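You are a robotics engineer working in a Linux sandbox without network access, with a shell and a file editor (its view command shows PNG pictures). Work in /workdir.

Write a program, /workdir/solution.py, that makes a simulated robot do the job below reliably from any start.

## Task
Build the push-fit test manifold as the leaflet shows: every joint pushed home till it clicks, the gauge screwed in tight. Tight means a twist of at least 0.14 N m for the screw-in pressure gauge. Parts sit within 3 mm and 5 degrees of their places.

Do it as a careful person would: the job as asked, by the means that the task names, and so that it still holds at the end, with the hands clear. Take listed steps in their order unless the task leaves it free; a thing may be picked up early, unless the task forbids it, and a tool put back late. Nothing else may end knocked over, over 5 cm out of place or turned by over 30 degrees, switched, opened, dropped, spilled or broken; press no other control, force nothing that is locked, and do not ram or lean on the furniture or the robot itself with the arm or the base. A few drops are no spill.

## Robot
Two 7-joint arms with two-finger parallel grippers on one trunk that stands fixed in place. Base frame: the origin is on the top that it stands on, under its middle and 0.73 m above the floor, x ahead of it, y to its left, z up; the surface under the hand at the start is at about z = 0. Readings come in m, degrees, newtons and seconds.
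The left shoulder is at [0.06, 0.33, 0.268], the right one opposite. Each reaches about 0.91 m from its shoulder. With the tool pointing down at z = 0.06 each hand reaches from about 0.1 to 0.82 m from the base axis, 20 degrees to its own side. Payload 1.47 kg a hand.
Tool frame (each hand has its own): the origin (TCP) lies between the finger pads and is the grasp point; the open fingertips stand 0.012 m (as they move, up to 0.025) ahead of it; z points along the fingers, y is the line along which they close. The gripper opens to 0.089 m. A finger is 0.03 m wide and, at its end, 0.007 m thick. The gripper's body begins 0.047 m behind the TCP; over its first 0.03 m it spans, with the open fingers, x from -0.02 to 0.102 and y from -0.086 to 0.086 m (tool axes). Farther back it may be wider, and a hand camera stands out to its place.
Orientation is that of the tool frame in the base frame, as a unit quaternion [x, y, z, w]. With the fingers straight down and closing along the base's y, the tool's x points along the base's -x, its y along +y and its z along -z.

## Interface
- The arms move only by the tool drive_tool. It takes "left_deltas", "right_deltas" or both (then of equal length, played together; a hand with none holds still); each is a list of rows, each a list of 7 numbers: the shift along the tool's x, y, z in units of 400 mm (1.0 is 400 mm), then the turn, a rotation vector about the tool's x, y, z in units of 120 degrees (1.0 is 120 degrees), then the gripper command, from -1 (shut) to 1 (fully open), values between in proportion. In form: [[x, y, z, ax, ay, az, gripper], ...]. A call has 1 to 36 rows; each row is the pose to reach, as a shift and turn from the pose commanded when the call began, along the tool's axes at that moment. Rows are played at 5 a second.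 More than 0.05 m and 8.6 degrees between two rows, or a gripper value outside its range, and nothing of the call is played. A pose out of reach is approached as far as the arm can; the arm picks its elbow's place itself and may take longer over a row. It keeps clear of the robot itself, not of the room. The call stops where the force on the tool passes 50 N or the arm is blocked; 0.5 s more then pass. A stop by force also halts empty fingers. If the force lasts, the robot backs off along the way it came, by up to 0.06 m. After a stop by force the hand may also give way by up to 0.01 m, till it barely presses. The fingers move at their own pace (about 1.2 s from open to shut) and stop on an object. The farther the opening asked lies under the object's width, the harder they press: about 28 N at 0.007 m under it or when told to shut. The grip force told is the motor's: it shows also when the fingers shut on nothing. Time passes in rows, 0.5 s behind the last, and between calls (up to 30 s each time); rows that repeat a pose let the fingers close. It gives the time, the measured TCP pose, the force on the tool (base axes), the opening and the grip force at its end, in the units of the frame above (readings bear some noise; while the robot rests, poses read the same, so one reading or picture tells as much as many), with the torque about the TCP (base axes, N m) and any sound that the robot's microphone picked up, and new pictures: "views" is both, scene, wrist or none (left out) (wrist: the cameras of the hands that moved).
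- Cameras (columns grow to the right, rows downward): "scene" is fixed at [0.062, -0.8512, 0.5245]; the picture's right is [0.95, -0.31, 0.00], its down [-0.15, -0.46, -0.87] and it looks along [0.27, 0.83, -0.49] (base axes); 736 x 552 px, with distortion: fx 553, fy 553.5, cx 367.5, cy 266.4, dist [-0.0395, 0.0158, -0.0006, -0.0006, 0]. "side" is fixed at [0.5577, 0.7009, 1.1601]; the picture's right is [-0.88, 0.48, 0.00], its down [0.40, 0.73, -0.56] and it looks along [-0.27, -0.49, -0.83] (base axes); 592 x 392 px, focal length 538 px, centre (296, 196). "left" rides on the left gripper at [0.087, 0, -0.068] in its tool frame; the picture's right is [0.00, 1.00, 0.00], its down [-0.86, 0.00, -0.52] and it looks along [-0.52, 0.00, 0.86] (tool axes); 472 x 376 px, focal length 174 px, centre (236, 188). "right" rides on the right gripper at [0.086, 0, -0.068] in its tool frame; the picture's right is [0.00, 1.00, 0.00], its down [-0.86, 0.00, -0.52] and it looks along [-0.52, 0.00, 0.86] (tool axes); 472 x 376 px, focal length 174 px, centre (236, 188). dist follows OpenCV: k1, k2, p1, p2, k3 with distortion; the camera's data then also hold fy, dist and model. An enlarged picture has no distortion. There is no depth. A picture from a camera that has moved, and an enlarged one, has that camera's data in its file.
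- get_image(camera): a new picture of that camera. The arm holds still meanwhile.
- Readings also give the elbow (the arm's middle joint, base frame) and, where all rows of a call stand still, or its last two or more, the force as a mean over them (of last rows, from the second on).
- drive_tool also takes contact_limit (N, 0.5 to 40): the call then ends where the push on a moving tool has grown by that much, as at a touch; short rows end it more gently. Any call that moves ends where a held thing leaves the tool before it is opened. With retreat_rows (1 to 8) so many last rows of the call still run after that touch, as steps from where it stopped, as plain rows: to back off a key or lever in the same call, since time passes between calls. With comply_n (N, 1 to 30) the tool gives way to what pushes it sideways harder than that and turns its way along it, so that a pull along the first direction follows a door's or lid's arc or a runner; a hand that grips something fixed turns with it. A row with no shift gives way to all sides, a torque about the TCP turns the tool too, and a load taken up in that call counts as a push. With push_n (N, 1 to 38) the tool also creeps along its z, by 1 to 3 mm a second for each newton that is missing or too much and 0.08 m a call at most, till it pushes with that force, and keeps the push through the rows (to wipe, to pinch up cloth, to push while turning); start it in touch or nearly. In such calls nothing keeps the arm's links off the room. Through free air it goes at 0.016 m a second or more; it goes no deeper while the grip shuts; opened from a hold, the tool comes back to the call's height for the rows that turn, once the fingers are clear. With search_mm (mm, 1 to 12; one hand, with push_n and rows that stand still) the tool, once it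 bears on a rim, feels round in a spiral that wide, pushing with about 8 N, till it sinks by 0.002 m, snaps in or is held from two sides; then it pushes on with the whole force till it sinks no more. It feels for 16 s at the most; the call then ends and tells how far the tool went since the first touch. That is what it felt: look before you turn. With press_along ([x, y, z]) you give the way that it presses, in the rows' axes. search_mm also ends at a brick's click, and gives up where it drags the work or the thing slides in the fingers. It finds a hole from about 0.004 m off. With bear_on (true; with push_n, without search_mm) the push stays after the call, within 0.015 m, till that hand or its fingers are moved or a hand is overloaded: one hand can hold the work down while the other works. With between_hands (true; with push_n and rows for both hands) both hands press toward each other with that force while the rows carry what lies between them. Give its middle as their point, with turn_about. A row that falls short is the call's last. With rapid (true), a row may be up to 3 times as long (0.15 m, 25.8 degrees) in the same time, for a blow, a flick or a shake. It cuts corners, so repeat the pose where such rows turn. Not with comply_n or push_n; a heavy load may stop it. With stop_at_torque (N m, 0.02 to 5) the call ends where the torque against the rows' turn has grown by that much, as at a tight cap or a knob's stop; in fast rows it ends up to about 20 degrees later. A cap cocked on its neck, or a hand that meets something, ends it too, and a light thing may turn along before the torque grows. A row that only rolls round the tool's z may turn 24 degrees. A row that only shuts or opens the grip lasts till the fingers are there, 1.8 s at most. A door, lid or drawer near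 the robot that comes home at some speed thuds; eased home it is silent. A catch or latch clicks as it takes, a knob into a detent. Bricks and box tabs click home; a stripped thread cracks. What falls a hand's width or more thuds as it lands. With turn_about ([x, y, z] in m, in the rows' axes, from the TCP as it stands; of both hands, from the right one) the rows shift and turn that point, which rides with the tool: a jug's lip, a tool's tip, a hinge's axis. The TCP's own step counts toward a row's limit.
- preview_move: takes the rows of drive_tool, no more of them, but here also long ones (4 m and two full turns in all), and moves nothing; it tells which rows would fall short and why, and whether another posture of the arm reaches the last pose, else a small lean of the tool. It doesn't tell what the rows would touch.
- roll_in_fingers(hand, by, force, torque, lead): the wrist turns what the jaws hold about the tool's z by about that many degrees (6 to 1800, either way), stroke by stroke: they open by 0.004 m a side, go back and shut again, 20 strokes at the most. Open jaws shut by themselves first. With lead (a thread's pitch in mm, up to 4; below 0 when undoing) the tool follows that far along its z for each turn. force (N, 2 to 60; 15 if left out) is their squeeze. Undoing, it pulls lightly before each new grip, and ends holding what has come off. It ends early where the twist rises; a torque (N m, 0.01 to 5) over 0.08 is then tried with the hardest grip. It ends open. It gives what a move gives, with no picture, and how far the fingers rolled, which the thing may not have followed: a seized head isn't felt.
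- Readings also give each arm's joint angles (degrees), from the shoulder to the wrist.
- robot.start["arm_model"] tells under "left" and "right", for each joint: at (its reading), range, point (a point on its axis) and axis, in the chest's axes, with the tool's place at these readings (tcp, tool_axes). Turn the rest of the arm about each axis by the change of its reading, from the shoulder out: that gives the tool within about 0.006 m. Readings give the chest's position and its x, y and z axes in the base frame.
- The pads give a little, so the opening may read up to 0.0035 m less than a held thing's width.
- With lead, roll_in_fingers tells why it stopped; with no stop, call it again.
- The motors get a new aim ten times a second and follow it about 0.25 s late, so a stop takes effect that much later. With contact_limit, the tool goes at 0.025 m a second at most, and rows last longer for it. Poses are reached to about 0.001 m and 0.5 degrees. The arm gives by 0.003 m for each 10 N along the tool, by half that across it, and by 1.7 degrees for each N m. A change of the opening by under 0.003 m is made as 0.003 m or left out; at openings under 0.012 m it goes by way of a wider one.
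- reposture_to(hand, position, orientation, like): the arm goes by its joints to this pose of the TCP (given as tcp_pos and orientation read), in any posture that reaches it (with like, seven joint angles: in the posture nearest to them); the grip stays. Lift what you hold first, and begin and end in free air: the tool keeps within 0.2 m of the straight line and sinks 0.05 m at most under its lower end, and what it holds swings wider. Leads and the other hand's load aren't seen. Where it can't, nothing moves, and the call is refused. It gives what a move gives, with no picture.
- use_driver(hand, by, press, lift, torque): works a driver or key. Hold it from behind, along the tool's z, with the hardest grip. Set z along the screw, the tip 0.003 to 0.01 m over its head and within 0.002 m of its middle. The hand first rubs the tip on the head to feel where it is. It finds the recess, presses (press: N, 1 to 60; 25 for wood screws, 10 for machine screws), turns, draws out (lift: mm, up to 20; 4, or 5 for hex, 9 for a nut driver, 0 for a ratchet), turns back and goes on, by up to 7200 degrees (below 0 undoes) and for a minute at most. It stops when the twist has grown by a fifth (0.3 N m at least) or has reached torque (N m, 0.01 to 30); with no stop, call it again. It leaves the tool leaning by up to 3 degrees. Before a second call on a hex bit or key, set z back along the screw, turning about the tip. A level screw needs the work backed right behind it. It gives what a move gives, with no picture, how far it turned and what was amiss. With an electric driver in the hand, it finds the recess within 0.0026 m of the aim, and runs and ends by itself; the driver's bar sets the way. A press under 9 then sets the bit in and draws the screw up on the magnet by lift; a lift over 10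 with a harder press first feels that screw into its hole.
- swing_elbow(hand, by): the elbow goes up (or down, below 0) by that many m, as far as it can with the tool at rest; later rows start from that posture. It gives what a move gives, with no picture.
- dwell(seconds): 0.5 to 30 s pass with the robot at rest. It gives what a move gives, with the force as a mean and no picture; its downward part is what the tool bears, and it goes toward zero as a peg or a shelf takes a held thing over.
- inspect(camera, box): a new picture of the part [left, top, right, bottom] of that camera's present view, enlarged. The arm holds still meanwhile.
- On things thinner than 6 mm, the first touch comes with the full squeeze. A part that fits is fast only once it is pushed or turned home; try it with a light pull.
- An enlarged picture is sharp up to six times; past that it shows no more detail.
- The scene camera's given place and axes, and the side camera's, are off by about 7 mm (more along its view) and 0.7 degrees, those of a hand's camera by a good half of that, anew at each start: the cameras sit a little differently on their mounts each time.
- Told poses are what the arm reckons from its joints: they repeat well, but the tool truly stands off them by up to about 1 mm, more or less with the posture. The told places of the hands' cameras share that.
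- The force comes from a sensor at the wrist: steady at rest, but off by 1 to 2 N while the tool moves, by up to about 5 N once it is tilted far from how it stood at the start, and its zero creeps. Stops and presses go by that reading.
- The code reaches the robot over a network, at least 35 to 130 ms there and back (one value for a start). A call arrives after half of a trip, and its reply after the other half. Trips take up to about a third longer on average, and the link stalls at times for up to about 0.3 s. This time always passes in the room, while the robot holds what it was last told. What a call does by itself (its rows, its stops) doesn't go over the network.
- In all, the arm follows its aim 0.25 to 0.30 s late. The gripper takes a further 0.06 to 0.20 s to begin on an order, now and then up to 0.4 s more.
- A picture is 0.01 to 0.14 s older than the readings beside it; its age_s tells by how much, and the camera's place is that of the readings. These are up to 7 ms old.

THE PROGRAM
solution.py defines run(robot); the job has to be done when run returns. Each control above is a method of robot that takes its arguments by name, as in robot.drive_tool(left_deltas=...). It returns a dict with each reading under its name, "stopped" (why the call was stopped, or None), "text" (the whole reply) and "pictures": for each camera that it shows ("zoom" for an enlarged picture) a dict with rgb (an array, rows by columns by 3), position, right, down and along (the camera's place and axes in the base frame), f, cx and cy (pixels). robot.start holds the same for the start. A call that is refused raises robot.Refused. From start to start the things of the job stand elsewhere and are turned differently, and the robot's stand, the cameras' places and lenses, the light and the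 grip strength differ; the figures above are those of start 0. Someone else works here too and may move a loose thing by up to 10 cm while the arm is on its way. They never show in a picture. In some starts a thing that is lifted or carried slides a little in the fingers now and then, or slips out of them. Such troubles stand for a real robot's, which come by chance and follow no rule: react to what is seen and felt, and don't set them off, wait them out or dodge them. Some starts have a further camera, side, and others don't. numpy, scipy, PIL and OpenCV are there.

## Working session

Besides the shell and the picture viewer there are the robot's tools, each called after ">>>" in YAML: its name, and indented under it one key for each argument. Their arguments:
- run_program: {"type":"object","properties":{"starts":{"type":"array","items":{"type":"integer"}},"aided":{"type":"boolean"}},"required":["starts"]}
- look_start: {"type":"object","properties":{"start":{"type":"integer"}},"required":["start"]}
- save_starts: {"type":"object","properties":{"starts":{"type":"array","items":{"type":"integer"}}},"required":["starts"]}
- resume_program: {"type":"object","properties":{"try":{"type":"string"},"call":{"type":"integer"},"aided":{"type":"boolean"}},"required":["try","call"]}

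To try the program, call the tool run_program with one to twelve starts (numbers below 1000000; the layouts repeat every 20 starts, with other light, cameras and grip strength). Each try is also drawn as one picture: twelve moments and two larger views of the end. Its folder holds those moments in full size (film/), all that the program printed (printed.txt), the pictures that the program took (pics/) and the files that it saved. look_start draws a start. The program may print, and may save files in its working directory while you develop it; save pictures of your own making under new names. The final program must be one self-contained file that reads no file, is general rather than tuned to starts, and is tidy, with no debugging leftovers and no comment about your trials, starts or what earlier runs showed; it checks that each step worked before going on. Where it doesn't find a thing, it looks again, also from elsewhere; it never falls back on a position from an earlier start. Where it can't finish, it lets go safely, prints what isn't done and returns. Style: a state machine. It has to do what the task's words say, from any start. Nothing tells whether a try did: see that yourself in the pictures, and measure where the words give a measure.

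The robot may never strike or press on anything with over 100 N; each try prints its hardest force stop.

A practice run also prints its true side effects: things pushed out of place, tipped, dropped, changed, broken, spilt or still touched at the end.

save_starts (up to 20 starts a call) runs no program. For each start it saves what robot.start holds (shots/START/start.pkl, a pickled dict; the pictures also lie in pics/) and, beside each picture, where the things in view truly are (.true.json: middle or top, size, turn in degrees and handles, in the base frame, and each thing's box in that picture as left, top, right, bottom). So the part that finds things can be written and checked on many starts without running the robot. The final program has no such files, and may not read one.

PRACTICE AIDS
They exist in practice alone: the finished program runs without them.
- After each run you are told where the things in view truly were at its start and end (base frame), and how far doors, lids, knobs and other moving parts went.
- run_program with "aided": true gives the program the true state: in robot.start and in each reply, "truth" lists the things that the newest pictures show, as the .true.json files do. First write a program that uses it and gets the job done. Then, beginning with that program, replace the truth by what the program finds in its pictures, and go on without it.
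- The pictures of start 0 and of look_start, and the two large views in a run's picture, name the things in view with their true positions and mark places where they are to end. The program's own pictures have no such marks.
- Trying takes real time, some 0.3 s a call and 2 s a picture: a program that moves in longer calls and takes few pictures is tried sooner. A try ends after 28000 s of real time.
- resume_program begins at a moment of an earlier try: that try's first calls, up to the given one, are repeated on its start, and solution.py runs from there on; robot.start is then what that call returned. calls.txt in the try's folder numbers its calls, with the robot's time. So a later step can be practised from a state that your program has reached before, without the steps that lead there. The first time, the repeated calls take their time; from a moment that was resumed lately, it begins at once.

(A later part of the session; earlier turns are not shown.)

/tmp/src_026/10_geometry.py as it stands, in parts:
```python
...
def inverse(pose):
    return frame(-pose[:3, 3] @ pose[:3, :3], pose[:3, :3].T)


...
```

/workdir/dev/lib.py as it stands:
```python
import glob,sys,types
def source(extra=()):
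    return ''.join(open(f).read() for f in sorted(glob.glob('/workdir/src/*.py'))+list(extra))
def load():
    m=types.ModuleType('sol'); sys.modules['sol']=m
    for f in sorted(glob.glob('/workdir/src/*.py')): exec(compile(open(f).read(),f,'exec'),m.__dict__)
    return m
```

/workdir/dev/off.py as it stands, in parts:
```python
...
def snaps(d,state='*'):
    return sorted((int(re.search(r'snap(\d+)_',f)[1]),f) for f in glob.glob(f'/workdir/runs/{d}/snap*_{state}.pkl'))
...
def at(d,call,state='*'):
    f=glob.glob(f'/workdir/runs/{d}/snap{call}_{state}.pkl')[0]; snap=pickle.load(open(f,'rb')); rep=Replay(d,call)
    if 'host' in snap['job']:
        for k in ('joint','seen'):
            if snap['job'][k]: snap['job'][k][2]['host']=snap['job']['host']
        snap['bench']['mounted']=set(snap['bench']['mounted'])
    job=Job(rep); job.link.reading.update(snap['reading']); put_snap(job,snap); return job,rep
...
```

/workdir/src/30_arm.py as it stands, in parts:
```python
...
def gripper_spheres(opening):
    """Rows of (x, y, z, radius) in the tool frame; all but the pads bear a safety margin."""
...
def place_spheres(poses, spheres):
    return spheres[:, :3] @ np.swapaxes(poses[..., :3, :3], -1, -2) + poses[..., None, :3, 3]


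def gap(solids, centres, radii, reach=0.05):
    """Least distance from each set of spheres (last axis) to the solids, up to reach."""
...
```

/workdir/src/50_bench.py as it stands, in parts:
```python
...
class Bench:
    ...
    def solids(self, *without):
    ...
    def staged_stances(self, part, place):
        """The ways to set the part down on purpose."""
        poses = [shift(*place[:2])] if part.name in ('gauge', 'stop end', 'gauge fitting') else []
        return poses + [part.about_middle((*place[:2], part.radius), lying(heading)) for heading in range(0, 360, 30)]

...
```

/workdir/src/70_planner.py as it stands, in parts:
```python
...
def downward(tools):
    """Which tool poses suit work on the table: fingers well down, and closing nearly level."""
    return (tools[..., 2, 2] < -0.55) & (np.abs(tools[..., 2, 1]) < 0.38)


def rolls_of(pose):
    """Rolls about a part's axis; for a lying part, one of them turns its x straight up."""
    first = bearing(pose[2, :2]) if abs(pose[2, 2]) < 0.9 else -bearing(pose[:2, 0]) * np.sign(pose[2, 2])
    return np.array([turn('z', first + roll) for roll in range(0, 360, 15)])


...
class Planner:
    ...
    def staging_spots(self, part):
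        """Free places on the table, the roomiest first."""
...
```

```bash
cd /workdir; cat src/60_hand.py src/50_bench.py
```

```text
# ---------------------------------------------------------------------------
# The hands: commands, readings and pictures
# ---------------------------------------------------------------------------

RISE = 0.035        # the way out from a part leads up by this much, then back along the fingers


def way_out(poses, distance):
    return lifted(poses, min(distance, RISE)) @ shift(z=-max(distance - RISE, 0))


class Link:
    """Passes calls to the robot and keeps the newest readings."""

    def __init__(self, robot):
        self.robot, self.reading, self.clicks = robot, dict(robot.start), 0

    def call(self, control, **arguments):
        try:
            reply = getattr(self.robot, control)(**arguments)
        except self.robot.Refused as refusal:
            raise NoWay(f'{control} was refused: {refusal}') from refusal
        self.reading.update(reply)
        heard = [line for line in reply['text'].splitlines() if line.startswith('heard')]
        self.clicks += any('snap' in line or 'click' in line for line in heard)
        return reply


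def as_piece(solid, colour, spare=0):
    x, y, z = (solid.half + solid.bulge) / MM + spare
    if solid.bulge:
        return lathe(colour, (-z, 0.5 * x), (-0.5 * z, x), (0.5 * z, x), (z, 0.5 * x), sides=10, at=solid.pose)
    if solid.round:
        return lathe(colour, (-z, x), (z, x), sides=14, at=solid.pose)
    return block(colour, (-x, x), (-y, y), (-z, z), at=solid.pose)


def finger_solids(side, opening):
    """A finger's pad, the block behind it and the room that its links take, in the tool frame."""
    half, tip = opening / 2 / MM, fingertip(opening) / MM
    return [box((-15, 15), side * np.array([half, half + 7]), (tip - 39, tip)),
            box((-9, 9), side * np.array([half + 1, half + 14]), (tip - 50, tip - 9)),
            box((-16, 16), side * np.array([half + 2, 90]), (-70, tip - 35))]


class GripUnknown(Unknown):
    def __init__(self, hand, shifts, turns, anchor):
        super().__init__(hand, 'in_tool', shifts, turns, anchor)
        self.tool = hand.pose

    def put(self, amounts):
        super().put(amounts)
        self.owner.load.pose = self.tool @ self.owner.in_tool


class Hand:
    def __init__(self, link, side):
        self.link, self.side, self.other = link, side, None
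        self.arm, self.lens = Arm(link.reading, side), Lens()
        picture = link.reading['pictures'][side]
        self.focal, self.centre = picture['f'], np.array([picture['cx'], picture['cy']])
        self.picture_size = np.array(picture['rgb'].shape[1::-1])
        self.aim = self.pose                # the pose last commanded
        self.opening = FULL_OPENING         # the opening last commanded
        self.rest = None                    # the posture in which it waits, out of the other's way
        self.load = self.in_tool = None     # the held part and its pose in the tool frame
        self.span = 0.0                     # the held part's width between the pads
        self.entered = None                 # the move that it is in the middle of
        self.idle_force = np.zeros(3)       # what the force sensor reads in free air

    def read(self, name):
        return np.array(self.link.reading[f'{self.side}_{name}'])

    @property
    def pose(self):
        return frame(self.read('tcp_pos'), Rotation.from_quat(self.read('orientation')).as_matrix())

    @property
    def posture(self):
        return np.radians(self.read('joint angles'))

    @property
    def width(self):
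        return float(self.read('width'))

    @property
    def force(self):
        return self.read('contact_force') - self.idle_force

    def tare(self):
        self.idle_force = self.read('contact_force')

    def is_near(self, move):
        return (np.linalg.norm((self.pose - move.above)[:3, 3]) < 0.03 and np.abs(self.posture - move.posture).max() < 0.6
                and np.linalg.norm(rotation_vector(inverse(self.pose) @ move.above)) < 22)

    def holds(self):
        return self.load is not None and self.width > self.span - 0.007

    def confirm_hold(self):
        if not self.holds():
            raise Setback(f'the {self.load.name} slipped out')

    def spheres(self):
        gripper = gripper_spheres(self.width)
        return gripper if self.load is None else np.vstack([gripper, load_spheres(self.load, self.in_tool)])

    def solids(self, posture=None, spare=SELF_GAP):
        """This arm as an obstacle for the other: its column and links, and as the last three its fingers."""
        posture = self.posture if posture is None else posture
        centres, radii = self.arm.spheres(posture)
        bulky = gripper_spheres(self.width)
        bulky = np.vstack([bulky[bulky[:, 3] > 0.02], [(0, y, -0.015 - 0.4 * abs(y), 0.043) for y in (-0.05, 0, 0.05)]])
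        centres, radii = np.vstack([centres, place_spheres(self.arm.tcp(posture), bulky)]), np.r_[radii, bulky[:, 3]]
        radii[:5] += spare      # the others are generous as they are
        return ((self.arm.berth if spare else self.arm.column)
                + [Solid(shift(*centre), np.zeros(3), False, radius) for centre, radius in zip(centres, radii)])

    def update(self):
        if self.load is not None:
            self.load.pose = self.pose @ self.in_tool

    def play(self, poses, **options):
        """Plays the poses as rows. Says whether they were played to the end."""
        back, grip = inverse(self.aim), float(np.clip(2 * self.opening / FULL_OPENING - 1, -1, 1))
        rows = [[*((back @ pose)[:3, 3] / 0.4).tolist(), *(rotation_vector(back @ pose) / 120).tolist(), grip]
                for pose in poses]
        reply = self.link.call('drive_tool', **{f'{self.side}_deltas': rows}, **options)
        whole = not reply['stopped'] and 'out of reach' not in reply['text']
        self.aim = poses[-1] if whole and 'push_n' not in options else self.pose
        self.update()
        return whole

    def move(self, goal, stride=0.04, rest=0, **options):
        """Goes straight to the goal, by the stride each row, and rests there for so many rows."""
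        start = self.aim
        way, twist = goal[:3, 3] - start[:3, 3], np.radians(rotation_vector(inverse(start) @ goal))
        count = max(1, int(np.ceil(max(np.linalg.norm(way) / stride, np.degrees(np.linalg.norm(twist)) / 8))))
        poses = [shift(*way * share) @ start @ nudge(np.r_[0, 0, 0, twist * share])
                 for share in np.r_[np.arange(1, count + 1) / count, np.ones(rest)]]
        batch = max(1, min(36, int(170 / max(np.degrees(np.linalg.norm(twist)) / count, 1))))
        return all(self.play(poses[first:first + batch], **options) for first in range(0, len(poses), batch))

    def go(self, goal, **options):
        """A move that has to arrive."""
        if not self.move(goal, **options):
            raise Setback(f'the {self.side} hand was stopped short: {self.link.reading["stopped"] or "out of reach"}')

    def roll(self, **options):
        """Rolls what is between the fingers. Gives the reason why that stopped, or None."""
        reply = self.link.call('roll_in_fingers', hand=self.side, **options)
        self.aim, self.opening = self.pose, self.width
        return reply['stopped']

    def reposture(self, posture, pose):
        reply = self.link.call('reposture_to', hand=self.side, position=pose[:3, 3].tolist(),
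                               orientation=Rotation.from_matrix(pose[:3, :3]).as_quat().tolist(),
                               like=np.degrees(posture).tolist())
        self.aim = self.pose if reply['stopped'] else pose
        self.update()
        if reply['stopped']:
            raise Setback(f'the {self.side} arm was stopped on its way: {reply["stopped"]}')

    def back_out(self):
        """Leaves the move that it is in: straight up, then back along the fingers."""
        move, self.entered = self.entered, None
        rise = min(move.above[2, 3], move.goal[2, 3] + RISE) - self.pose[2, 3]
        return (rise < 0.002 or self.move(lifted(self.aim, rise), stride=0.007)) and self.move(move.above, stride=0.02)

    def set_opening(self, opening):
        if abs(opening - self.opening) > 0.001:
            self.opening = opening
            self.play([self.aim])

    def take(self, part, grasp):
        """Shuts the fingers. The pads lay the part's axis along them and centre it, or lie flat on its lever."""
        self.set_opening(0)
        if abs(self.width + 0.001 - grasp.width) > 0.0045:
            raise Setback(f'the fingers closed to {self.width / MM:.0f} mm on the {part.name}')
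        in_tool, aside, self.span = inverse(self.pose) @ part.pose, grasp.aside, grasp.width
        axis = in_tool[:3, 2]
        if abs(axis[1]) < 0.7:
            held = carry(in_tool, UP * (-in_tool[:3, 3] @ axis))
            swing = nudge(np.r_[0, 0, 0, np.cross(axis, unit(axis * (1, 0, 1)))])
            in_tool = shift(*held * (1, 0, 1)) @ swing @ shift(*-held) @ in_tool
            if aside:
                in_tool = in_tool @ turn('z', bearing(in_tool[1, :2] * np.sign(in_tool[1, 0]))) @ shift(x=-aside)
        self.load, self.in_tool, part.front, part.sunk = part, in_tool, 2, 0
        self.update()

    def grip_unknown(self, shifts, turns):
        """How the load sits in the fingers: it can slide and turn between the pads, but hardly across them."""
        axis = self.in_tool[:3, 2]
        if abs(axis[1]) > 0.7:
            return GripUnknown(self, (shifts, 0.5, shifts), (0.25, turns, 0.25), np.eye(4))
        anchor = turn('y', np.degrees(np.arctan2(axis[0], axis[2])))
        anchor[:3, 3] = carry(self.in_tool, UP * (-self.in_tool[:3, 3] @ axis))
        return GripUnknown(self, (shifts, 0.5, shifts), (0.25, turns, 10), anchor)

    def find_load(self, views, others):
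        """Fits the held part to the views. Gives how far it has slid, which is only as far as they bear out."""
        part, before, ends = self.load, self.in_tool, np.outer((0, self.load.length), UP)

        def slide():
            return np.linalg.norm(carry(self.in_tool, ends) - carry(before, ends), axis=1)

        def attempt(start, shifts, turns, widths):
            self.in_tool = start
            self.update()
            support = np.mean(fit([(view, part) for view in views], [self.grip_unknown(shifts, turns)], others, widths))
            return support - min(12 * slide().mean(), 0.12), support, self.in_tool

        middle = carry(before, ends.mean(0))
        sight = unit((middle - CAMERA_IN_TOOL[:3, 3]) * (1, 0, 1))
        fits = [attempt(before, 3, 4, (2.5, 1.2, 0.6, 0.3)), attempt(before, 5, 10, (5, 2.5, 1.2, 0.6, 0.3))]
        fits += [attempt(shift(*depth * MM * sight) @ before, 1.5, 1.5, (1.2, 0.6, 0.3))
                 for depth in ((0, -3, 3, -6, 6) if len(views) > 1 else (0,))]
        if best(fits)[1] < 0.5:
            fits += [attempt(before @ shift(z=along), 4, 8, (3, 1.2, 0.6, 0.3)) for along in (-0.02, -0.01, 0.01, 0.02)]
        self.in_tool = best(fits)[2]
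        depth = (carry(self.in_tool, ends.mean(0)) - middle) @ sight
        if len(views) == 1 and abs(depth) < 0.004:      # one picture tells depth no better than that
            self.in_tool = shift(*-depth * sight) @ self.in_tool
        self.update()
        return slide().max()

    def let_go(self, opening=None):
        """Counts the load as gone, and opens the fingers if an opening is given."""
        if self.load is not None:
            self.load.front = 0
        self.load = self.in_tool = None
        self.set_opening(opening or self.opening)

    def gripper_seen_from(self, eye):
        """The fingers, before or behind what they hold, and the housing."""
        pose, bodies = self.pose, []
        for side in (-1, 1):
            *pad, links = map(as_piece, finger_solids(side, self.width), ('black', 'black', 'hidden'))
            beside = side * carry(inverse(pose), eye)[1] / (self.width / 2 + 0.001)
            bodies += [Body('finger', pad, [], pose=pose, front=3 if beside > 1 else 1),
                       Body('links', [links], [], pose=pose, front=3 if beside > -1 else 1)]
        return bodies + [Body('housing', [block('hidden', (-25, 25), (-54, 54), (-64, -42))], [], pose=pose, front=3)]

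    def scenery(self):
        """What this hand's camera sees of the robot."""
        solids = MAST + self.solids(spare=0)[:len(self.arm.column) + 6] + self.other.solids(spare=0)[:-3]
        robot = Body('robot', [as_piece(solid, 'hidden', 8) for solid in solids], [], pose=np.eye(4))
        eye = (self.pose @ CAMERA_IN_TOOL)[:3, 3]
        own = [replace(body, front=4) if self.load is None else body for body in self.gripper_seen_from(eye)]
        return [robot] + self.other.gripper_seen_from(eye) + own

    def zoom(self, box):
        return self.link.call('inspect', camera=self.side, box=[int(edge) for edge in box])['pictures']['zoom']

    def look(self, points, border):
        """An enlarged picture that takes in the points and a border (m) round them."""
        local = carry(inverse(self.pose @ CAMERA_IN_TOOL @ self.lens.correction), np.atleast_2d(points))
        depths = np.maximum(local[:, 2:], 0.02)
        pixels, spare = self.centre + self.focal * local[:, :2] / depths, self.focal * border / depths
        low, high = (pixels - spare).min(0), (pixels + spare).max(0)
        size = self.picture_size * np.clip(((high - low) / self.picture_size).max(), 1 / 6, 1)
        corner = np.clip((low + high - size) / 2, 0, self.picture_size - size)
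        return View.of(self.zoom(np.r_[corner, corner + size]), self.lens, self.scenery())

    def overview(self, scale=3):
        """The whole picture, with its upper middle pieced together from enlarged ones."""
        picture = self.link.call('get_image', camera=self.side)['pictures'][self.side]
        if not self.lens.white.any():
            ahead = np.array([(x, y, 0) for x in np.arange(0.12, 0.42, 0.004) for y in np.arange(-0.5, 0.5, 0.004)])
            pixels = View.of(picture, self.lens).project(ahead).astype(int)
            self.lens.balance(picture['rgb'], pixels[((pixels > 0) & (pixels < self.picture_size)).all(1)])
        whole = cv2.resize(picture['rgb'], None, fx=scale, fy=scale, interpolation=cv2.INTER_CUBIC).astype(np.float32)
        tile = self.picture_size // scale
        for column, row in itertools.product((-1, 0), (0, 1)):
            corner = np.array([self.picture_size[0] // 2 + column * tile[0], row * tile[1]])
            sharp = self.zoom(np.r_[corner, corner + tile])
            ratio = scale * picture['f'] / sharp['f']
            offset = (scale * np.array([picture['cx'], picture['cy']]) - 0.5
                      - ratio * (np.array([sharp['cx'], sharp['cy']]) - 0.5))
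            patch = cv2.warpAffine(sharp['rgb'].astype(np.float32), np.c_[ratio * np.eye(2), offset], whole.shape[1::-1],
                                   borderMode=cv2.BORDER_REPLICATE)
            area = np.s_[scale * corner[1]:scale * (corner[1] + tile[1]), scale * corner[0]:scale * (corner[0] + tile[0])]
< truncated lines 285-291 >
...: where everything is believed to be, and finding it in pictures
# ---------------------------------------------------------------------------

# The leaflet's steps in their order: each part, and the tee or part that it goes into or onto.
STEPS = {'red pipe': 'red', 'blue pipe': 'blue', 'green pipe': 'green', 'gauge fitting': 'red pipe',
         'gauge': 'gauge fitting', 'relief valve': 'green pipe', 'shut-off valve': 'blue pipe',
         'yellow pipe': 'shut-off valve', 'stop end': 'yellow pipe'}
SOCKET_DEPTH, THREAD_DEPTH = 0.020, 0.011
SEARCH_ORDER = ('red pipe', 'green pipe', 'blue pipe', 'gauge', 'shut-off valve', 'relief valve', 'yellow pipe',
                'gauge fitting', 'stop end')
LIKELY, FAINT = 0.1, -0.05  # the least match scores that count as a sighting, and as worth a closer look


def is_pipe(part):
    return part.name.endswith('pipe')


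def is_gauge(part):
    return part.name == 'gauge'


def has_lever(part):
    return part.name == 'shut-off valve'


def lying(heading):
    return turn('z', heading) @ turn('y', 90)


def cue_colour(part):
    return part.name.split()[0] if is_pipe(part) else 'white'


@dataclass
class Joint:
    """Where a part goes: the middle of the mouth it meets, and how deep the two overlap when home."""
    host: Body
    mouth: np.ndarray
    depth: float
    heading: float      # of the dots' side, which the shut-off valve's lever must face

    def place(self, height, heading=0.0):
        """The pose of an upright part whose end stands so high above the mouth."""
        return shift(*self.mouth + height * UP) @ turn('z', heading)


class Bench:
    def __init__(self):
        self.parts, self.fixtures = make_parts(), make_fixtures()
        self.extent = np.array([[-0.1, -0.6], [0.65, 0.6]])     # the table's corners, till it has been seen
        self.surveyed, self.mounted, self.last_seen = False, set(), {}

    def known(self, *without):
        bodies = list(self.fixtures.values()) + list(self.parts.values())
        return [body for body in bodies if body.pose is not None and body not in without]

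    def solids(self, *without):
        (_, right), (back, left) = self.extent / MM
        wide, tall = (-2000, 2000), (-100, 2000)
        room = [box(wide, wide, (-100, 0)), box((back, 2000), wide, tall), box((-2000, -330), wide, tall),
                box(wide, (left + 50, 2000), tall), box(wide, (-2000, right - 50), tall)]
        if not self.surveyed:
            room = [box(wide, wide, (-100, 140)), box((380, 2000), (-450, 450), (0, 265)), box((650, 2000), wide, tall)]
        return room + MAST + [solid for body in self.known(*without) for solid in body.placed_solids()]

    def joint(self, part):
        manifold, name = self.fixtures['manifold'], STEPS[part.name]
        if name in TEES:
            host, mouth = manifold, (manifold.pose @ spot(0, TEES[name], TEE_TOP))[:3, 3]
        else:
            host, below = self.parts[name], self.joint(self.parts[name])
            mouth = below.mouth + (host.length - below.depth) * UP
        return Joint(host, mouth, THREAD_DEPTH if is_gauge(part) else SOCKET_DEPTH, bearing(-manifold.pose[:3, 0]))

    @contextmanager
    def at_turn_of(self, part):
        """The bench as it will be when the steps before this part's are done."""
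        earlier = [self.parts[name] for name in list(STEPS)[len(self.mounted):list(STEPS).index(part.name)]]
        poses = [each.pose for each in earlier]
        for each in earlier:
            joint = self.joint(each)
            each.pose = joint.place(-joint.depth, joint.heading)
        try:
            yield
        finally:
            for each, pose in zip(earlier, poses):
                each.pose = pose

    def on_table(self, place, border=0.0):
        return bool(((place[:2] > self.extent[0] + border) & (place[:2] < self.extent[1] - border)).all())

    def over(self, name, place, border=0.0):
        """Whether the place lies over the fixture's base, widened by the border."""
        fixture = self.fixtures[name]
        if fixture.pose is None:
            return False
        base = fixture.placed_solids()[0]
        return bool((np.abs(carry(inverse(base.pose), place))[:2] < base.half[:2] + border).all())

    def floor(self, place):
        """The height of what a thing at this place rests on."""
        for name in ('board', 'rack', 'manifold'):
            if self.over(name, place):
                base = self.fixtures[name].solids[0]
                return base.pose[2, 3] + base.half[2]
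        return 0.0

    def find_table(self, views):
        places = []
        for view in views:
            coarse = (view.shares()[0][::6, ::6] > 0.8).astype(np.uint8)
            coarse &= view.tone[::6, ::6, 1] - view.tone[::6, ::6, 0] > 0.6 * (view.lens.table[1] - view.lens.table[0])
            _, labels, stats, _ = cv2.connectedComponentsWithStats(cv2.erode(coarse, np.ones((3, 3), np.uint8)))
            large = 1 + np.flatnonzero(stats[1:, cv2.CC_STAT_AREA] > 0.03 * coarse.sum())
            places += [view.at_height(6.0 * pixel[::-1], 0)[:2] for pixel in np.argwhere(np.isin(labels, large))[::5]]
        self.extent = np.percentile(places, (0.05, 99.95), axis=0) + [[-0.015], [0.015]]

    def find_fixture(self, name, views):
        """Searches the views for the fixture and fits it. Says whether it was found."""
        body, sightings = self.fixtures[name], []
        known = self.known(body)
        for view in views:
            if name == 'leaflet':
                places = [(x, y, 0) for x in (0.38, 0.5, 0.62) for y in (-0.24, -0.12, 0, 0.12, 0.24)]
                headings, window, grain = range(-24, 25, 6), 0.07, 0.005
            else:
                cue, area, height = ('red', 6e-5, 0.05) if name == 'manifold' else ('wood', 3e-3, 0.01)
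                places = [place for place in blobs(view, cue, known, area, height) if self.on_table(place)][:5]
                headings, window, grain = range(0, 180 if name == 'rack' else 360, 5), 0.045, 0.004
            for x, y, _ in places:
                guesses = [shift(x, y) @ turn('z', heading) for heading in headings]
                sightings.append(best(match(view, body, guesses, known, window, grain)) + (view,))
        if not sightings:
            return False
        score, pose, view = best(sightings)
        guesses = [pose @ turn('z', half + heading) for heading in range(-4, 5)
                   for half in ((0, 180) if name == 'board' else (0,))]
        score, pose = best(match(view, body, guesses, known, 0.015, 0.002))
        if score < LIKELY:
            return False
        body.pose = pose
        fit([(view, body)], [Unknown(body, 'pose', (8, 8, 0), (0, 0, 3), pose)], known, (5, 2.5, 1.2))
        return True

    def stances(self, part, place, any_way):
        """The ways the part may rest with its middle over the place: those it is laid out in, or any."""
        floor, levered, stands = self.floor(place), has_lever(part), part.name in ('gauge', 'stop end')
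        poses = []
        if stands or any_way:
            poses += [part.about_middle((*place[:2], floor + part.length / 2), turn('z', heading) @ turn('x', flip))
                      for flip in (0, 180)[:1 + any_way] for heading in range(0, 360, 20 if levered else 360)]
        if any_way or not stands:
            rolls = (-69, 69, -115, 115, 180)[:5 if any_way else 2] if levered else (0,)
            poses += [part.about_middle((*place[:2], floor + part.radius), lying(heading) @ turn('z', roll))
                      for heading in range(0, 360, 10) for roll in rolls]
        return poses

    def staged_stances(self, part, place):
        """The ways to set the part down on purpose."""
        poses = [shift(*place[:2])] if part.name in ('gauge', 'stop end', 'gauge fitting') else []
        return poses + [part.about_middle((*place[:2], part.radius), lying(heading)) for heading in range(0, 360, 30)]

    def sunk(self, pose):
        """How much of a part at the pose is hidden in a hole of the rack."""
        return max(0, self.floor(pose[:3, 3]) - pose[2, 3]) if pose[2, 2] > 0.9 else 0

    def likeness(self, part, view, guesses, window, grain):
        """(score, pose) of the best guess for the part."""
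        part.sunk = self.sunk(guesses[0])
        return best(match(view, part, guesses, self.known(part), window, grain))

    def resemblance(self, part, view):
        """The match score of the part just where it is believed to be."""
        return self.likeness(part, view, [part.pose], 0.001, 0.0007)[0]

    def sightings(self, part, view, any_way):
        """(score, pose, view) for each place in the view that may show the part."""
        rack, found = self.fixtures['rack'], []
        if is_pipe(part):
            for hole in RACK_HOLES:
                pose = shift(*(rack.pose @ spot(*hole, RACK_FLOOR))[:3, 3])
                if view.shows(pose[:3, 3]):
                    found.append(self.likeness(part, view, [pose], 0.004, 0.0007) + (view,))
            if not any_way and part.name != 'yellow pipe':
                return found
        places = blobs(view, cue_colour(part), self.known(part), 4e-5 if is_pipe(part) else 1.5e-4, 0.02)
        for place in [place for place in places if self.on_table(place)][:8]:
            window = 0.03 if part.length < 0.08 else 0.05
            found.append(self.likeness(part, view, self.stances(part, place, any_way), window, 0.0012) + (view,))
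        return found

    def find_part(self, part, views):
        """Searches the views for the loose part, resting as it is laid out, and fits it."""
        fitted = [(0, None, 0)]
        for score, pose, view in ranked(sighting for view in views for sighting in self.sightings(part, view, False))[:4]:
            if score > LIKELY:
                _, part.pose = self.likeness(part, view, [pose], 0.002, 0.0007)
                support = self.settle(part, view)
                fitted += [(score + support, part.pose, part.sunk)] * (support > 0.5 and score + support > 0.8)
        _, part.pose, part.sunk = best(fitted)

    def pin_down(self, part, views, place):
        """Finds the part near the place in views from two sides, however it has come to rest."""
        eyes, known, middle = np.array([view.pose[:3, 3] for view in views]), self.known(part), part.length / 2 * UP
        guesses = [part.about_middle(place, axes @ turn('z', roll))
                   for axes in directions(220) for roll in range(0, 360, 72 if has_lever(part) else 360)]
        part.sunk, found = 0, []
        for window, grain, spread in ((0.04, 0.0015, 7), (0.008, 0.0009, 0)):
            found = []
            for results in zip(*(match(view, part, guesses, known, window, grain) for view in views)):
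                scores, poses = zip(*results)
                place, miss = triangulate(eyes, np.array([carry(pose, middle) for pose in poses]))
                found.append((np.mean(scores) - 30 * miss, part.about_middle(place, frame(axes=poses[0][:3, :3]))))
            guesses = [pose @ shift(*middle) @ turn(axis, angle) @ shift(*-middle) for _, pose in ranked(found)[:8]
                       for axis, angle in (('z', 0), ('x', spread), ('x', -spread), ('y', spread), ('y', -spread),
                                           ('z', 24), ('z', -24))]
        fitted, told = [], [view.told for view in views]
        for _, part.pose in ranked(found)[:12:2]:
            part.sunk = self.sunk(part.pose)
            unknowns = [Unknown(part, 'pose', 4, (6, 6, 25), part.pose @ shift(*middle))]
            unknowns += [Unknown(view, 'told', 0.7, 0.1, view.told) for view in views]
            support = np.mean(fit([(view, part) for view in views], unknowns, known, (2.5, 1.2, 0.6, 0.3)))
            score = np.mean([self.resemblance(part, view) for view in views])
            fitted.append((support + score, support, part.pose, part.sunk))
            for view, pose in zip(views, told):
                view.told = pose
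        rating, support, part.pose, part.sunk = best(fitted)
        if self.ground(part) < -0.02 or part.middle()[2] < 0 or rating < 0.6 or support < 0.45:
            part.pose = None
        return part.pose is not None

    def confirm(self, part, view, leniency=0.0):
        """Looks for the part close to where it is believed to be, and fits it anew. Says whether it is there."""
        def rated(guesses, window, bonus):
            _, pose = self.likeness(part, view, guesses, window, 0.0009)
            _, part.pose = self.likeness(part, view, [pose], 0.002, 0.0007)
            support = self.settle(part, view)
            return support + self.resemblance(part, view) + bonus, support, part.pose, part.sunk

        roughly_known = part.name not in self.last_seen and part.sunk < 0.01
        stances = self.stances(part, part.middle(), True)
        fitted = [rated([part.pose], 0.006, 0.05)] + ([rated(stances, 0.014, 0)] if roughly_known else [])
        rating, support, part.pose, part.sunk = best(fitted)
        if part.sunk < 0.01:
            rating, support, part.pose, part.sunk = best([best(fitted), rated([part.reversed()], 0.002, 0.02)])
        if support < 0.45 - leniency or rating < 0.4 - 3 * leniency:
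            self.lose(part)
        return part.pose is not None

    def lose(self, part):
        self.last_seen[part.name], part.pose = part.middle() * (1, 1, 0), None

    def loose(self):
        return [self.parts[name] for name in SEARCH_ORDER if name not in self.mounted]

    def missing(self):
        return [part for part in self.loose() if part.pose is None]

    def ground(self, part):
        """Lets a part that seems to hover or sink in a little rest on its floor. Gives how far it hovered."""
        corners = carry(part.pose, np.vstack([piece.corners[::3] for piece in part.pieces]))
        hover = min(corner[2] - self.floor(corner) for corner in corners[np.argsort(corners[:, 2])[:40]])
        part.pose = lifted(part.pose, -hover * (abs(hover) < 0.004))
        return hover

    def settle(self, part, *views):
        """Fits a resting part to the views. Gives the share of its outline that the first bears out."""
        middle, axis = part.middle(), part.pose[:3, 2]
        floors = [self.floor(part.point(share * part.length)) for share in (0.5, 0, 1)]
        even = floors[0] == max(floors) and abs(middle[2] - floors[0] - part.radius) < 0.003
        if even and is_pipe(part):
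            part.pose = part.about_middle(middle, lying(bearing(axis)))
        self.ground(part)
        if abs(axis[2]) > 0.7:
            unknown = Unknown(part, 'pose', (4, 4, 0.3), (0.2, 0.2, 15), shift(*middle))
        else:
            tilt = 6 if not even else 0.2 if is_pipe(part) else 3
            unknown = Unknown(part, 'pose', (4, 4, 0.2 if even else 2), (20, tilt, 8), shift(*middle) @ turn('z', bearing(axis)))
        return fit([(view, part) for view in views], [unknown], self.known(), (2, 1, 0.5, 0.3))[0]
```

```bash
cd /workdir; cat src/10_geometry.py src/20_shapes.py; cat dev/off.py; cat dev/t49.py; cat dev/lg.sh
```

```text
import itertools
from contextlib import contextmanager, suppress
from dataclasses import dataclass, field, replace

import cv2
import numpy as np
from scipy.spatial.transform import Rotation

MM = 0.001
UP = np.array([0.0, 0.0, 1.0])


class Setback(Exception):
    """A step did not come out as it should; the job takes stock and tries again."""


class NoWay(Setback):
    """The planner found no clear way, or the robot refused the one that it found."""


# ---------------------------------------------------------------------------
# Poses are 4 x 4 matrices; lengths are in metres unless a name says otherwise.
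# ---------------------------------------------------------------------------

def frame(origin=(0, 0, 0), axes=None):
    pose = np.eye(4)
    pose[:3, 3] = origin
    if axes is not None:
        pose[:3, :3] = axes
    return pose


def shift(x=0.0, y=0.0, z=0.0):
    return frame((x, y, z))


def turn(axis, degrees):
    return frame(axes=Rotation.from_euler(axis, degrees, degrees=True).as_matrix())


def lifted(poses, height):
    return shift(z=height) @ poses


def nudge(vector):
    """The pose for a shift (first three) and a rotation vector in radians (last three)."""
    return frame(vector[:3], cv2.Rodrigues(np.array(vector[3:], float))[0])


def inverse(pose):
    return frame(-pose[:3, 3] @ pose[:3, :3], pose[:3, :3].T)


def carry(pose, points):
    return np.asarray(points) @ pose[:3, :3].T + pose[:3, 3]


def unit(vector):
    return vector / np.maximum(np.linalg.norm(vector, axis=-1, keepdims=True), 1e-12)


def rotation_vector(pose):
    """In degrees."""
    return Rotation.from_matrix(pose[:3, :3]).as_rotvec(degrees=True)


def bearing(vector):
    return np.degrees(np.arctan2(vector[1], vector[0]))


def wrapped(degrees):
    return (degrees + 180.0) % 360.0 - 180.0


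def rolled_like(pose, other):
    """The pose, rolled about its own z to come as close as it can to the other."""
    return pose @ turn('z', -bearing(other[:3, :2].T @ pose[:3, 0]))


def lean(pose):
    """Degrees between the pose's z and straight up."""
    return np.degrees(np.arccos(np.clip(pose[2, 2], -1, 1)))


def directions(count):
    """Turns whose z axes spread evenly over the sphere."""
    slants = np.degrees(np.arccos(np.linspace(-1, 1, 2 * count + 1)[1::2]))
    return [turn('z', 137.5 * number) @ turn('y', slant) for number, slant in enumerate(slants)]


def triangulate(eyes, points):
    """Where the lines from the eyes through the points come nearest, and by how much they miss that place."""
    rays = unit(points - eyes)
    across = np.eye(3) - rays[:, :, None] * rays[:, None]
    place = np.linalg.lstsq(across.sum(0), (across @ eyes[..., None]).sum(0)[:, 0], rcond=None)[0]
    return place, np.linalg.norm(across @ (place - eyes)[..., None])


def tool_pose(position, yaw=0.0, pitch=0.0):
    """Fingers down. At yaw 0 the camera is on the robot's side; pitch leans the fingertips to it."""
    return shift(*position) @ turn('z', yaw) @ turn('y', 180 + pitch)


# ---------------------------------------------------------------------------
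# What the kit looks like. A shape is a set of coloured convex pieces for the
# cameras and a few coarse solids for keeping clear. Sizes are given in mm.
# ---------------------------------------------------------------------------

@dataclass
class Piece:
    corners: np.ndarray
    colour: str
    layer: int = 2      # lower layers are painted first, whatever their distance
    coaxial: bool = False


@dataclass
class Solid:
    pose: np.ndarray
    half: np.ndarray
    round: bool         # a cylinder along z, else a box
    bulge: float = 0.0  # it is thicker by this all round

    def moved(self, pose):
        return replace(self, pose=pose @ self.pose)


def lathe(colour, *profile, sides=36, at=np.eye(4), layer=2):
    """A convex turned piece along z; the profile is a series of (height, radius)."""
    angles = np.arange(sides) * 2 * np.pi / sides
    rings = [np.c_[r * np.cos(angles), r * np.sin(angles), np.full(sides, z)] for z, r in profile]
    return Piece(carry(at, np.vstack(rings) * MM), colour, layer, sides > 6 and np.allclose(at[:2, 2:], 0))


def hexagon(colour, bottom, top, radius):
    return lathe(colour, (bottom, radius), (top, radius), sides=6, at=turn('z', 30))


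def block(colour, xs, ys, zs, at=np.eye(4), layer=2):
    return Piece(carry(at, np.array(list(itertools.product(xs, ys, zs))) * MM), colour, layer)


def cylinder(radius, bottom, top, at=np.eye(4)):
    return Solid(at @ shift(z=(bottom + top) / 2 * MM), np.array([radius, 1e3, (top - bottom) / 2]) * MM, True)


def box(xs, ys, zs, at=np.eye(4)):
    spans = np.array([xs, ys, zs]) * MM
    return Solid(at @ shift(*spans.mean(1)), np.abs(spans[:, 1] - spans[:, 0]) / 2, False)


def spot(x, y, z=0.0):
    return shift(x * MM, y * MM, z * MM)


@dataclass(eq=False)
class Body:
    """A thing of the kit. A part's origin is the middle of the end that goes down, z its axis."""
    name: str
    pieces: list
    solids: list
    length: float = 0.0
    radius: float = 0.0
    grips: tuple = ()   # where the fingers may hold it: (from, to) along z, half the width, its middle's x
    pose: np.ndarray = None
    sunk: float = 0.0   # how much of its lower end is out of sight in a hole
    front: int = 0      # bodies with a higher number are painted over those with a lower one

    def point(self, height):
        return carry(self.pose, [0, 0, height])

    def middle(self):
        return self.point(self.length / 2)

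    def about_middle(self, place, axes):
        """The pose that has the part's middle at the place."""
        return shift(*place) @ axes @ shift(z=-self.length / 2)

    def reversed(self):
        """Its pose, were it turned end for end."""
        return self.pose @ shift(z=self.length) @ turn('x', 180)

    def placed_solids(self):
        return [solid.moved(self.pose) for solid in self.solids]


def socket_pieces(at=np.eye(4), collet='grey'):
    """The collet and ribbed nut of a push-fit socket whose mouth is at z = 0, facing down."""
    return [lathe('black', (-0.05, 7.9), at=at),
            lathe(collet, (0, 11), (3, 11), at=at),
            lathe('white', (3, 12.3), (4.2, 13.4), (16, 13.4), (18, 11.7), at=at)]


def make_pipe(colour, length, tape):
    pieces = [lathe('copper', (0, 7.5), (tape[0], 7.5)),
              lathe(colour, (tape[0], 7.6), (tape[1], 7.6)),
              lathe('copper', (tape[1], 7.5), (length, 7.5)),
              lathe('bore', (length + 0.05, 6.7)), lathe('bore', (-0.05, 6.7))]
    return Body(colour + ' pipe', pieces, [cylinder(7.5, 0, length)], length * MM, 7.5 * MM, ((0, length, 7.5, 0),))


def make_parts():
    lever_side, nut = spot(0, 0, 37) @ turn('y', 90), (4, 16, 13.3, 0)
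    parts = [
        make_pipe('red', 130, (94, 106)),
        make_pipe('blue', 75, (39, 51)),
        make_pipe('green', 100, (64, 76)),
        make_pipe('yellow', 60, (24.9, 36.9)),
        Body('gauge fitting',
             socket_pieces() + [lathe('white', (18, 11.7), (27, 11.7)),
                                hexagon('white', 27, 41, 13.6),
                                lathe('brass', (41.05, 8)), lathe('hidden', (41.1, 6.6))],
             [cylinder(13.5, 0, 41)], 41 * MM, 13.4 * MM, (nut, (27, 41, 12.9, 0))),
        Body('gauge',
             [lathe('brass', (0, 6.5), (12, 6.5)), lathe('brass', (12, 8), (20, 8)),
              lathe('black', (20, 22.6), (22, 24.6), (38, 24.6)), lathe('chrome', (38, 25), (42, 25), (43, 24)),
              lathe('white', (43.05, 22))],
             [cylinder(8, 0, 20), cylinder(25, 20, 43)], 43 * MM, 25 * MM, ((20, 43, 25, 0),)),
        Body('relief valve',
             socket_pieces() + [lathe('white', (18, 11.7), (26, 11.7)),
                                lathe('brass', (26, 11.2), (35, 11.2)),
                                lathe('brass', (35, 9), (58, 9)),
                                lathe('red', (58, 9.5), (59, 10.4), (66, 10.4), (68, 8.5))],
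             [cylinder(13.4, 0, 36), cylinder(10.5, 36, 68)], 68 * MM, 13.4 * MM, (nut, (56, 68, 10.3, 0))),
        Body('shut-off valve',
             socket_pieces() + socket_pieces(spot(0, 0, 74) @ turn('x', 180))
             + [lathe('white', (18, 11.7), (21, 11.7)), lathe('white', (53, 11.7), (56, 11.7)),
                lathe('white', (21, 11.6), (23, 12.9), (51, 12.9), (53, 11.6)),
                lathe('white', (12, 6.5), (18.8, 6.5), at=lever_side),
                block('blue', (18.8, 23.5), (-5, 5), (29.5, 66.5))],
             [cylinder(13.4, 0, 74), box((12, 24), (-5.5, 5.5), (29.5, 66.5))], 74 * MM, 13.4 * MM,
             (nut, (58, 70, 13.3, 0), (30, 51, 18.3, 5.4))),
        Body('stop end',
             socket_pieces() + [lathe('white', (18, 11.7), (26, 11.7), (28.5, 10.6), (31, 9.2))],
             [cylinder(13.4, 0, 31)], 31 * MM, 13.4 * MM, (nut,))]
    return {part.name: part for part in parts}


TEES = {'green': -95, 'red': 0, 'blue': 95}     # mm along the manifold's y; its dots lie toward -x
TEE_TOP = 72
BOARD_TOP = 5
PEGS = ((-45, 80), (-45, 0), (45, 80), (0, -80))
CUP = (45, 0)
RACK_HOLES = ((-40, -30), (-40, 30), (40, -30), (40, 30))
RACK_TOP, RACK_FLOOR = 22, 5


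def make_fixtures():
    header = spot(0, 0, 36) @ turn('x', -90)
    pieces = [block('white', (-44, 44), (-184, 184), (0, 20), layer=0),
              lathe('copper', (-178, 7.5), (160, 7.5), at=header, layer=1),
              lathe('brass', (160, 10), (178, 10), at=header), lathe('brass', (178, 4), (198, 4), at=header)]
    solids = [box((-44, 44), (-184, 184), (0, 20)), cylinder(14, -180, 185, header), cylinder(5, 185, 210, header)]
    for colour, y in TEES.items():
        pieces += [lathe(colour, (20, 7), at=spot(-31, y), layer=1),
                   lathe('white', (y - 33, 13), (y + 33, 13), at=header, layer=1.5)]
        pieces += socket_pieces(spot(0, y, TEE_TOP) @ turn('x', 180), colour)
        solids.append(cylinder(13.5, 20, TEE_TOP, spot(0, y)))
    manifold = Body('manifold', pieces, solids)

    board = Body('board',
                 [block('wood', (-75, 75), (-110, 110), (0, BOARD_TOP), layer=0),
                  lathe('wood', (5, 13.5), (14, 13.5), at=spot(*CUP)), lathe('bore', (14.05, 7), at=spot(*CUP))],
                 [box((-75, 75), (-110, 110), (-20, BOARD_TOP)), cylinder(13.5, 0, 15, spot(*CUP))]
                 + [cylinder(6.5, 0, 16, spot(*peg)) for peg in PEGS])

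    rack_box = (-70, 70), (-60, 60), (0, RACK_TOP)
    holes = [lathe('bore', (RACK_TOP, 8.3), at=spot(*hole), layer=1) for hole in RACK_HOLES]
    rack = Body('rack', [block('wood', *rack_box, layer=0)] + holes, [box(*rack_box)])

    sheet = turn('y', 27)
    leaflet = Body('leaflet', [block('white', (0, 1), (-210, 210), (0, 110), at=sheet),
                               block('hidden', (0, 1), (-210, 210), (110, 297), at=sheet)],
                   [box((-2, 60), (-213, 213), (0, 302), sheet), box((60, 200), (-213, 213), (0, 110)),
                    box((110, 200), (-213, 213), (0, 270))])
    return {body.name: body for body in (manifold, board, rack, leaflet)}
import sys,pickle,glob,re,time; sys.path.insert(0,'/workdir/dev')
import lib,viz
S=lib.load(); S.pickle=pickle; S.SNAP=None; exec(compile(open('/workdir/dev/x_run.py').read(),'x_run','exec'),S.__dict__)
globals().update({k:v for k,v in S.__dict__.items() if k[:2]!='__'})
np.set_printoptions(precision=4,suppress=True,linewidth=200)
_E={}
def entries(d):
    if d not in _E:
        _E.clear(); f=open(f'/workdir/runs/{d}/log.pkl','rb'); out=[]
        while True:
            try: out.append(pickle.load(f))
            except (EOFError,pickle.UnpicklingError): break
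        _E[d]=out
    return _E[d]
class Done(BaseException): pass
def side_of(kw): return kw.get('hand') or kw.get('camera') or ('left' if 'left_deltas' in kw else 'right')
class Replay:
    class Refused(Exception): pass
    def __init__(s,d,k): s.E=entries(d); s.start=dict(s.E[0][2]); s.k=k
    def __getattr__(s,name):
        def call(**kw):
            for j in range(s.k+1,min(len(s.E),s.k+4)):
                n,k,r=s.E[j]
                if n==name and side_of(k)==side_of(kw):
                    s.k=j
                    if isinstance(r,str): raise s.Refused(r)
                    return r
            raise Done()
        return call
def snaps(d,state='*'):
    return sorted((int(re.search(r'snap(\d+)_',f)[1]),f) for f in glob.glob(f'/workdir/runs/{d}/snap*_{state}.pkl'))
_job={}
def at(d,call,state='*'):
    f=glob.glob(f'/workdir/runs/{d}/snap{call}_{state}.pkl')[0]; snap=pickle.load(open(f,'rb')); rep=Replay(d,call)
    if 'host' in snap['job']:
        for k in ('joint','seen'):
            if snap['job'][k]: snap['job'][k][2]['host']=snap['job']['host']
        snap['bench']['mounted']=set(snap['bench']['mounted'])
    job=Job(rep); job.link.reading.update(snap['reading']); put_snap(job,snap); return job,rep
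def goto(job,rep,k):
    """readings as after logged call k"""
    rep.k=k
    for j in range(k,0,-1):
        if not isinstance(rep.E[j][2],str) and 'left_tcp_pos' in rep.E[j][2]: job.link.reading.update(rep.E[j][2]); break
    for h in job.hands: h.aim=h.pose; h.update()
def show(ims,n=3): viz.save('/workdir/view/a.png',ims,n)
def ov(view,bodies,others=(),text=None,scale=1): return viz.overlay(S,view,bodies,others,scale,text)
from off import *
d='028_start123'
c=[c for c,f in snaps(d,'set_down')][1]; job,rep=at(d,c,'set_down'); h=job.hand; pl=job.planner
t=time.time(); ms=pl.useful_stagings(h); print(len(ms),time.time()-t, len(pl.stagings(h)),pl.staging_spots(h.load))
print(np.degrees(h.posture).round(), h.arm.comfortable(h.posture))
solids=job.bench.solids(h.load)+h.other.solids()
print('clear',h.arm.clearance(h.posture[None],solids,h.spheres()))
for m in ms[:4]:
    t=time.time(); w=h.arm.route(h.posture,m.posture,solids,h.spheres(),pl.random); print(m.goal[:3,3],np.degrees(m.posture).round(),m.cost,w and len(w),time.time()-t)
print(h.in_tool, h.span, h.load.pose)
#!/bin/bash
# usage: lg.sh rundir from [to]
sed -n "/$2/,/${3:-ZZZZ}/p" runs/$1/log.txt | sed 's/  */ /g; s/\[ /[/g; s/ \]/]/g' | cut -c1-${W:-230}
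```

```bash
cd /workdir/dev; cat > t50.py <<'E'
from off import *
d='028_start123'
print([c for c,f in snaps(d,'set_down')])
c=[c for c,f in snaps(d,'set_down')][1]; job,rep=at(d,c,'set_down'); h=job.hand; pl=job.planner; part=h.load; b=job.bench
spots=pl.staging_spots(part); in_part=inverse(h.in_tool); width=h.span
stances=[s for p in spots for s in b.staged_stances(part,p)]
opening=width+0.016
poses = np.reshape([stance @ roll for stance in stances for roll in rolls_of(stance)], (-1, 4, 4))
tools, gripper = poses @ in_part, gripper_spheres(opening)
print(len(tools), downward(tools).sum())
k=downward(tools)
n=24
for p,t in zip(poses[:n],tools[:n]):
    print(p[2,0].round(2), t[2,:3].round(2), (gap(b.solids(part), place_spheres(t[None], gripper), gripper[:, 3])*1000).round(1))
print(part.pose)
E
python t50.py; cd ..; grep -n "shut-off\|^[a-z_]*:" runs/028_start123/printed.txt | head -40
```

```text
[67, 95, 97, 98, 99, 100, 101, 102, 103, 104, 105, 106, 107, 108]
1440 180
1.0 [0.22 0.89 0.4 ] [-85.1]
0.97 [0.32 0.74 0.59] [-73.6]
0.87 [0.41 0.54 0.73] [-75.5]
0.71 [0.46 0.31 0.83] [-75.8]
0.5 [0.48 0.05 0.87] [-64.9]
0.26 [ 0.47 -0.21  0.86] [-71.1]
0.0 [ 0.43 -0.45  0.78] [-71.5]
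-0.26 [ 0.36 -0.67  0.65] [-81.5]
-0.5 [ 0.26 -0.84  0.48] [-92.8]
-0.71 [ 0.15 -0.95  0.27] [-93.2]
-0.87 [ 0.03 -1.    0.05] [-57.3]
-0.97 [-0.1  -0.98 -0.18] [-49.]
-1.0 [-0.22 -0.89 -0.4 ] [-27.9]
-0.97 [-0.32 -0.74 -0.59] [-11.1]
-0.87 [-0.41 -0.54 -0.73] [-6.8]
-0.71 [-0.46 -0.31 -0.83] [-1.4]
-0.5 [-0.48 -0.05 -0.87] [4.7]
-0.26 [-0.47  0.21 -0.86] [1.]
-0.0 [-0.43  0.45 -0.78] [-4.8]
0.26 [-0.36  0.67 -0.65] [-9.6]
0.5 [-0.26  0.84 -0.48] [-18.8]
0.71 [-0.15  0.95 -0.27] [-40.9]
0.87 [-0.03  1.   -0.05] [-60.1]
0.97 [0.1  0.98 0.18] [-75.4]
[[-0.3545 -0.1969 -0.9141  0.2703]
 [-0.8223 -0.3997  0.405  -0.4012]
 [-0.4451  0.8952 -0.0202  0.1113]
 [ 0.      0.      0.      1.    ]]
1:set_down: no way to get a hand there
2:set_down: no way to get a hand there
3:set_down: no way to get a hand there
4:set_down: no way to get a hand there
5:set_down: no way to get a hand there
6:set_down: no way to get a hand there
7:set_down: no way to get a hand there
8:set_down: no way to get a hand there
9:set_down: no way to get a hand there
10:set_down: no way to get a hand there
11:set_down: no way to get a hand there
12:set_down: no way to get a hand there
13:set_down: no way to get a hand there
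14:Not done: red pipe, blue pipe, green pipe, gauge fitting, gauge, relief valve, shut-off valve, yellow pipe, stop end
```

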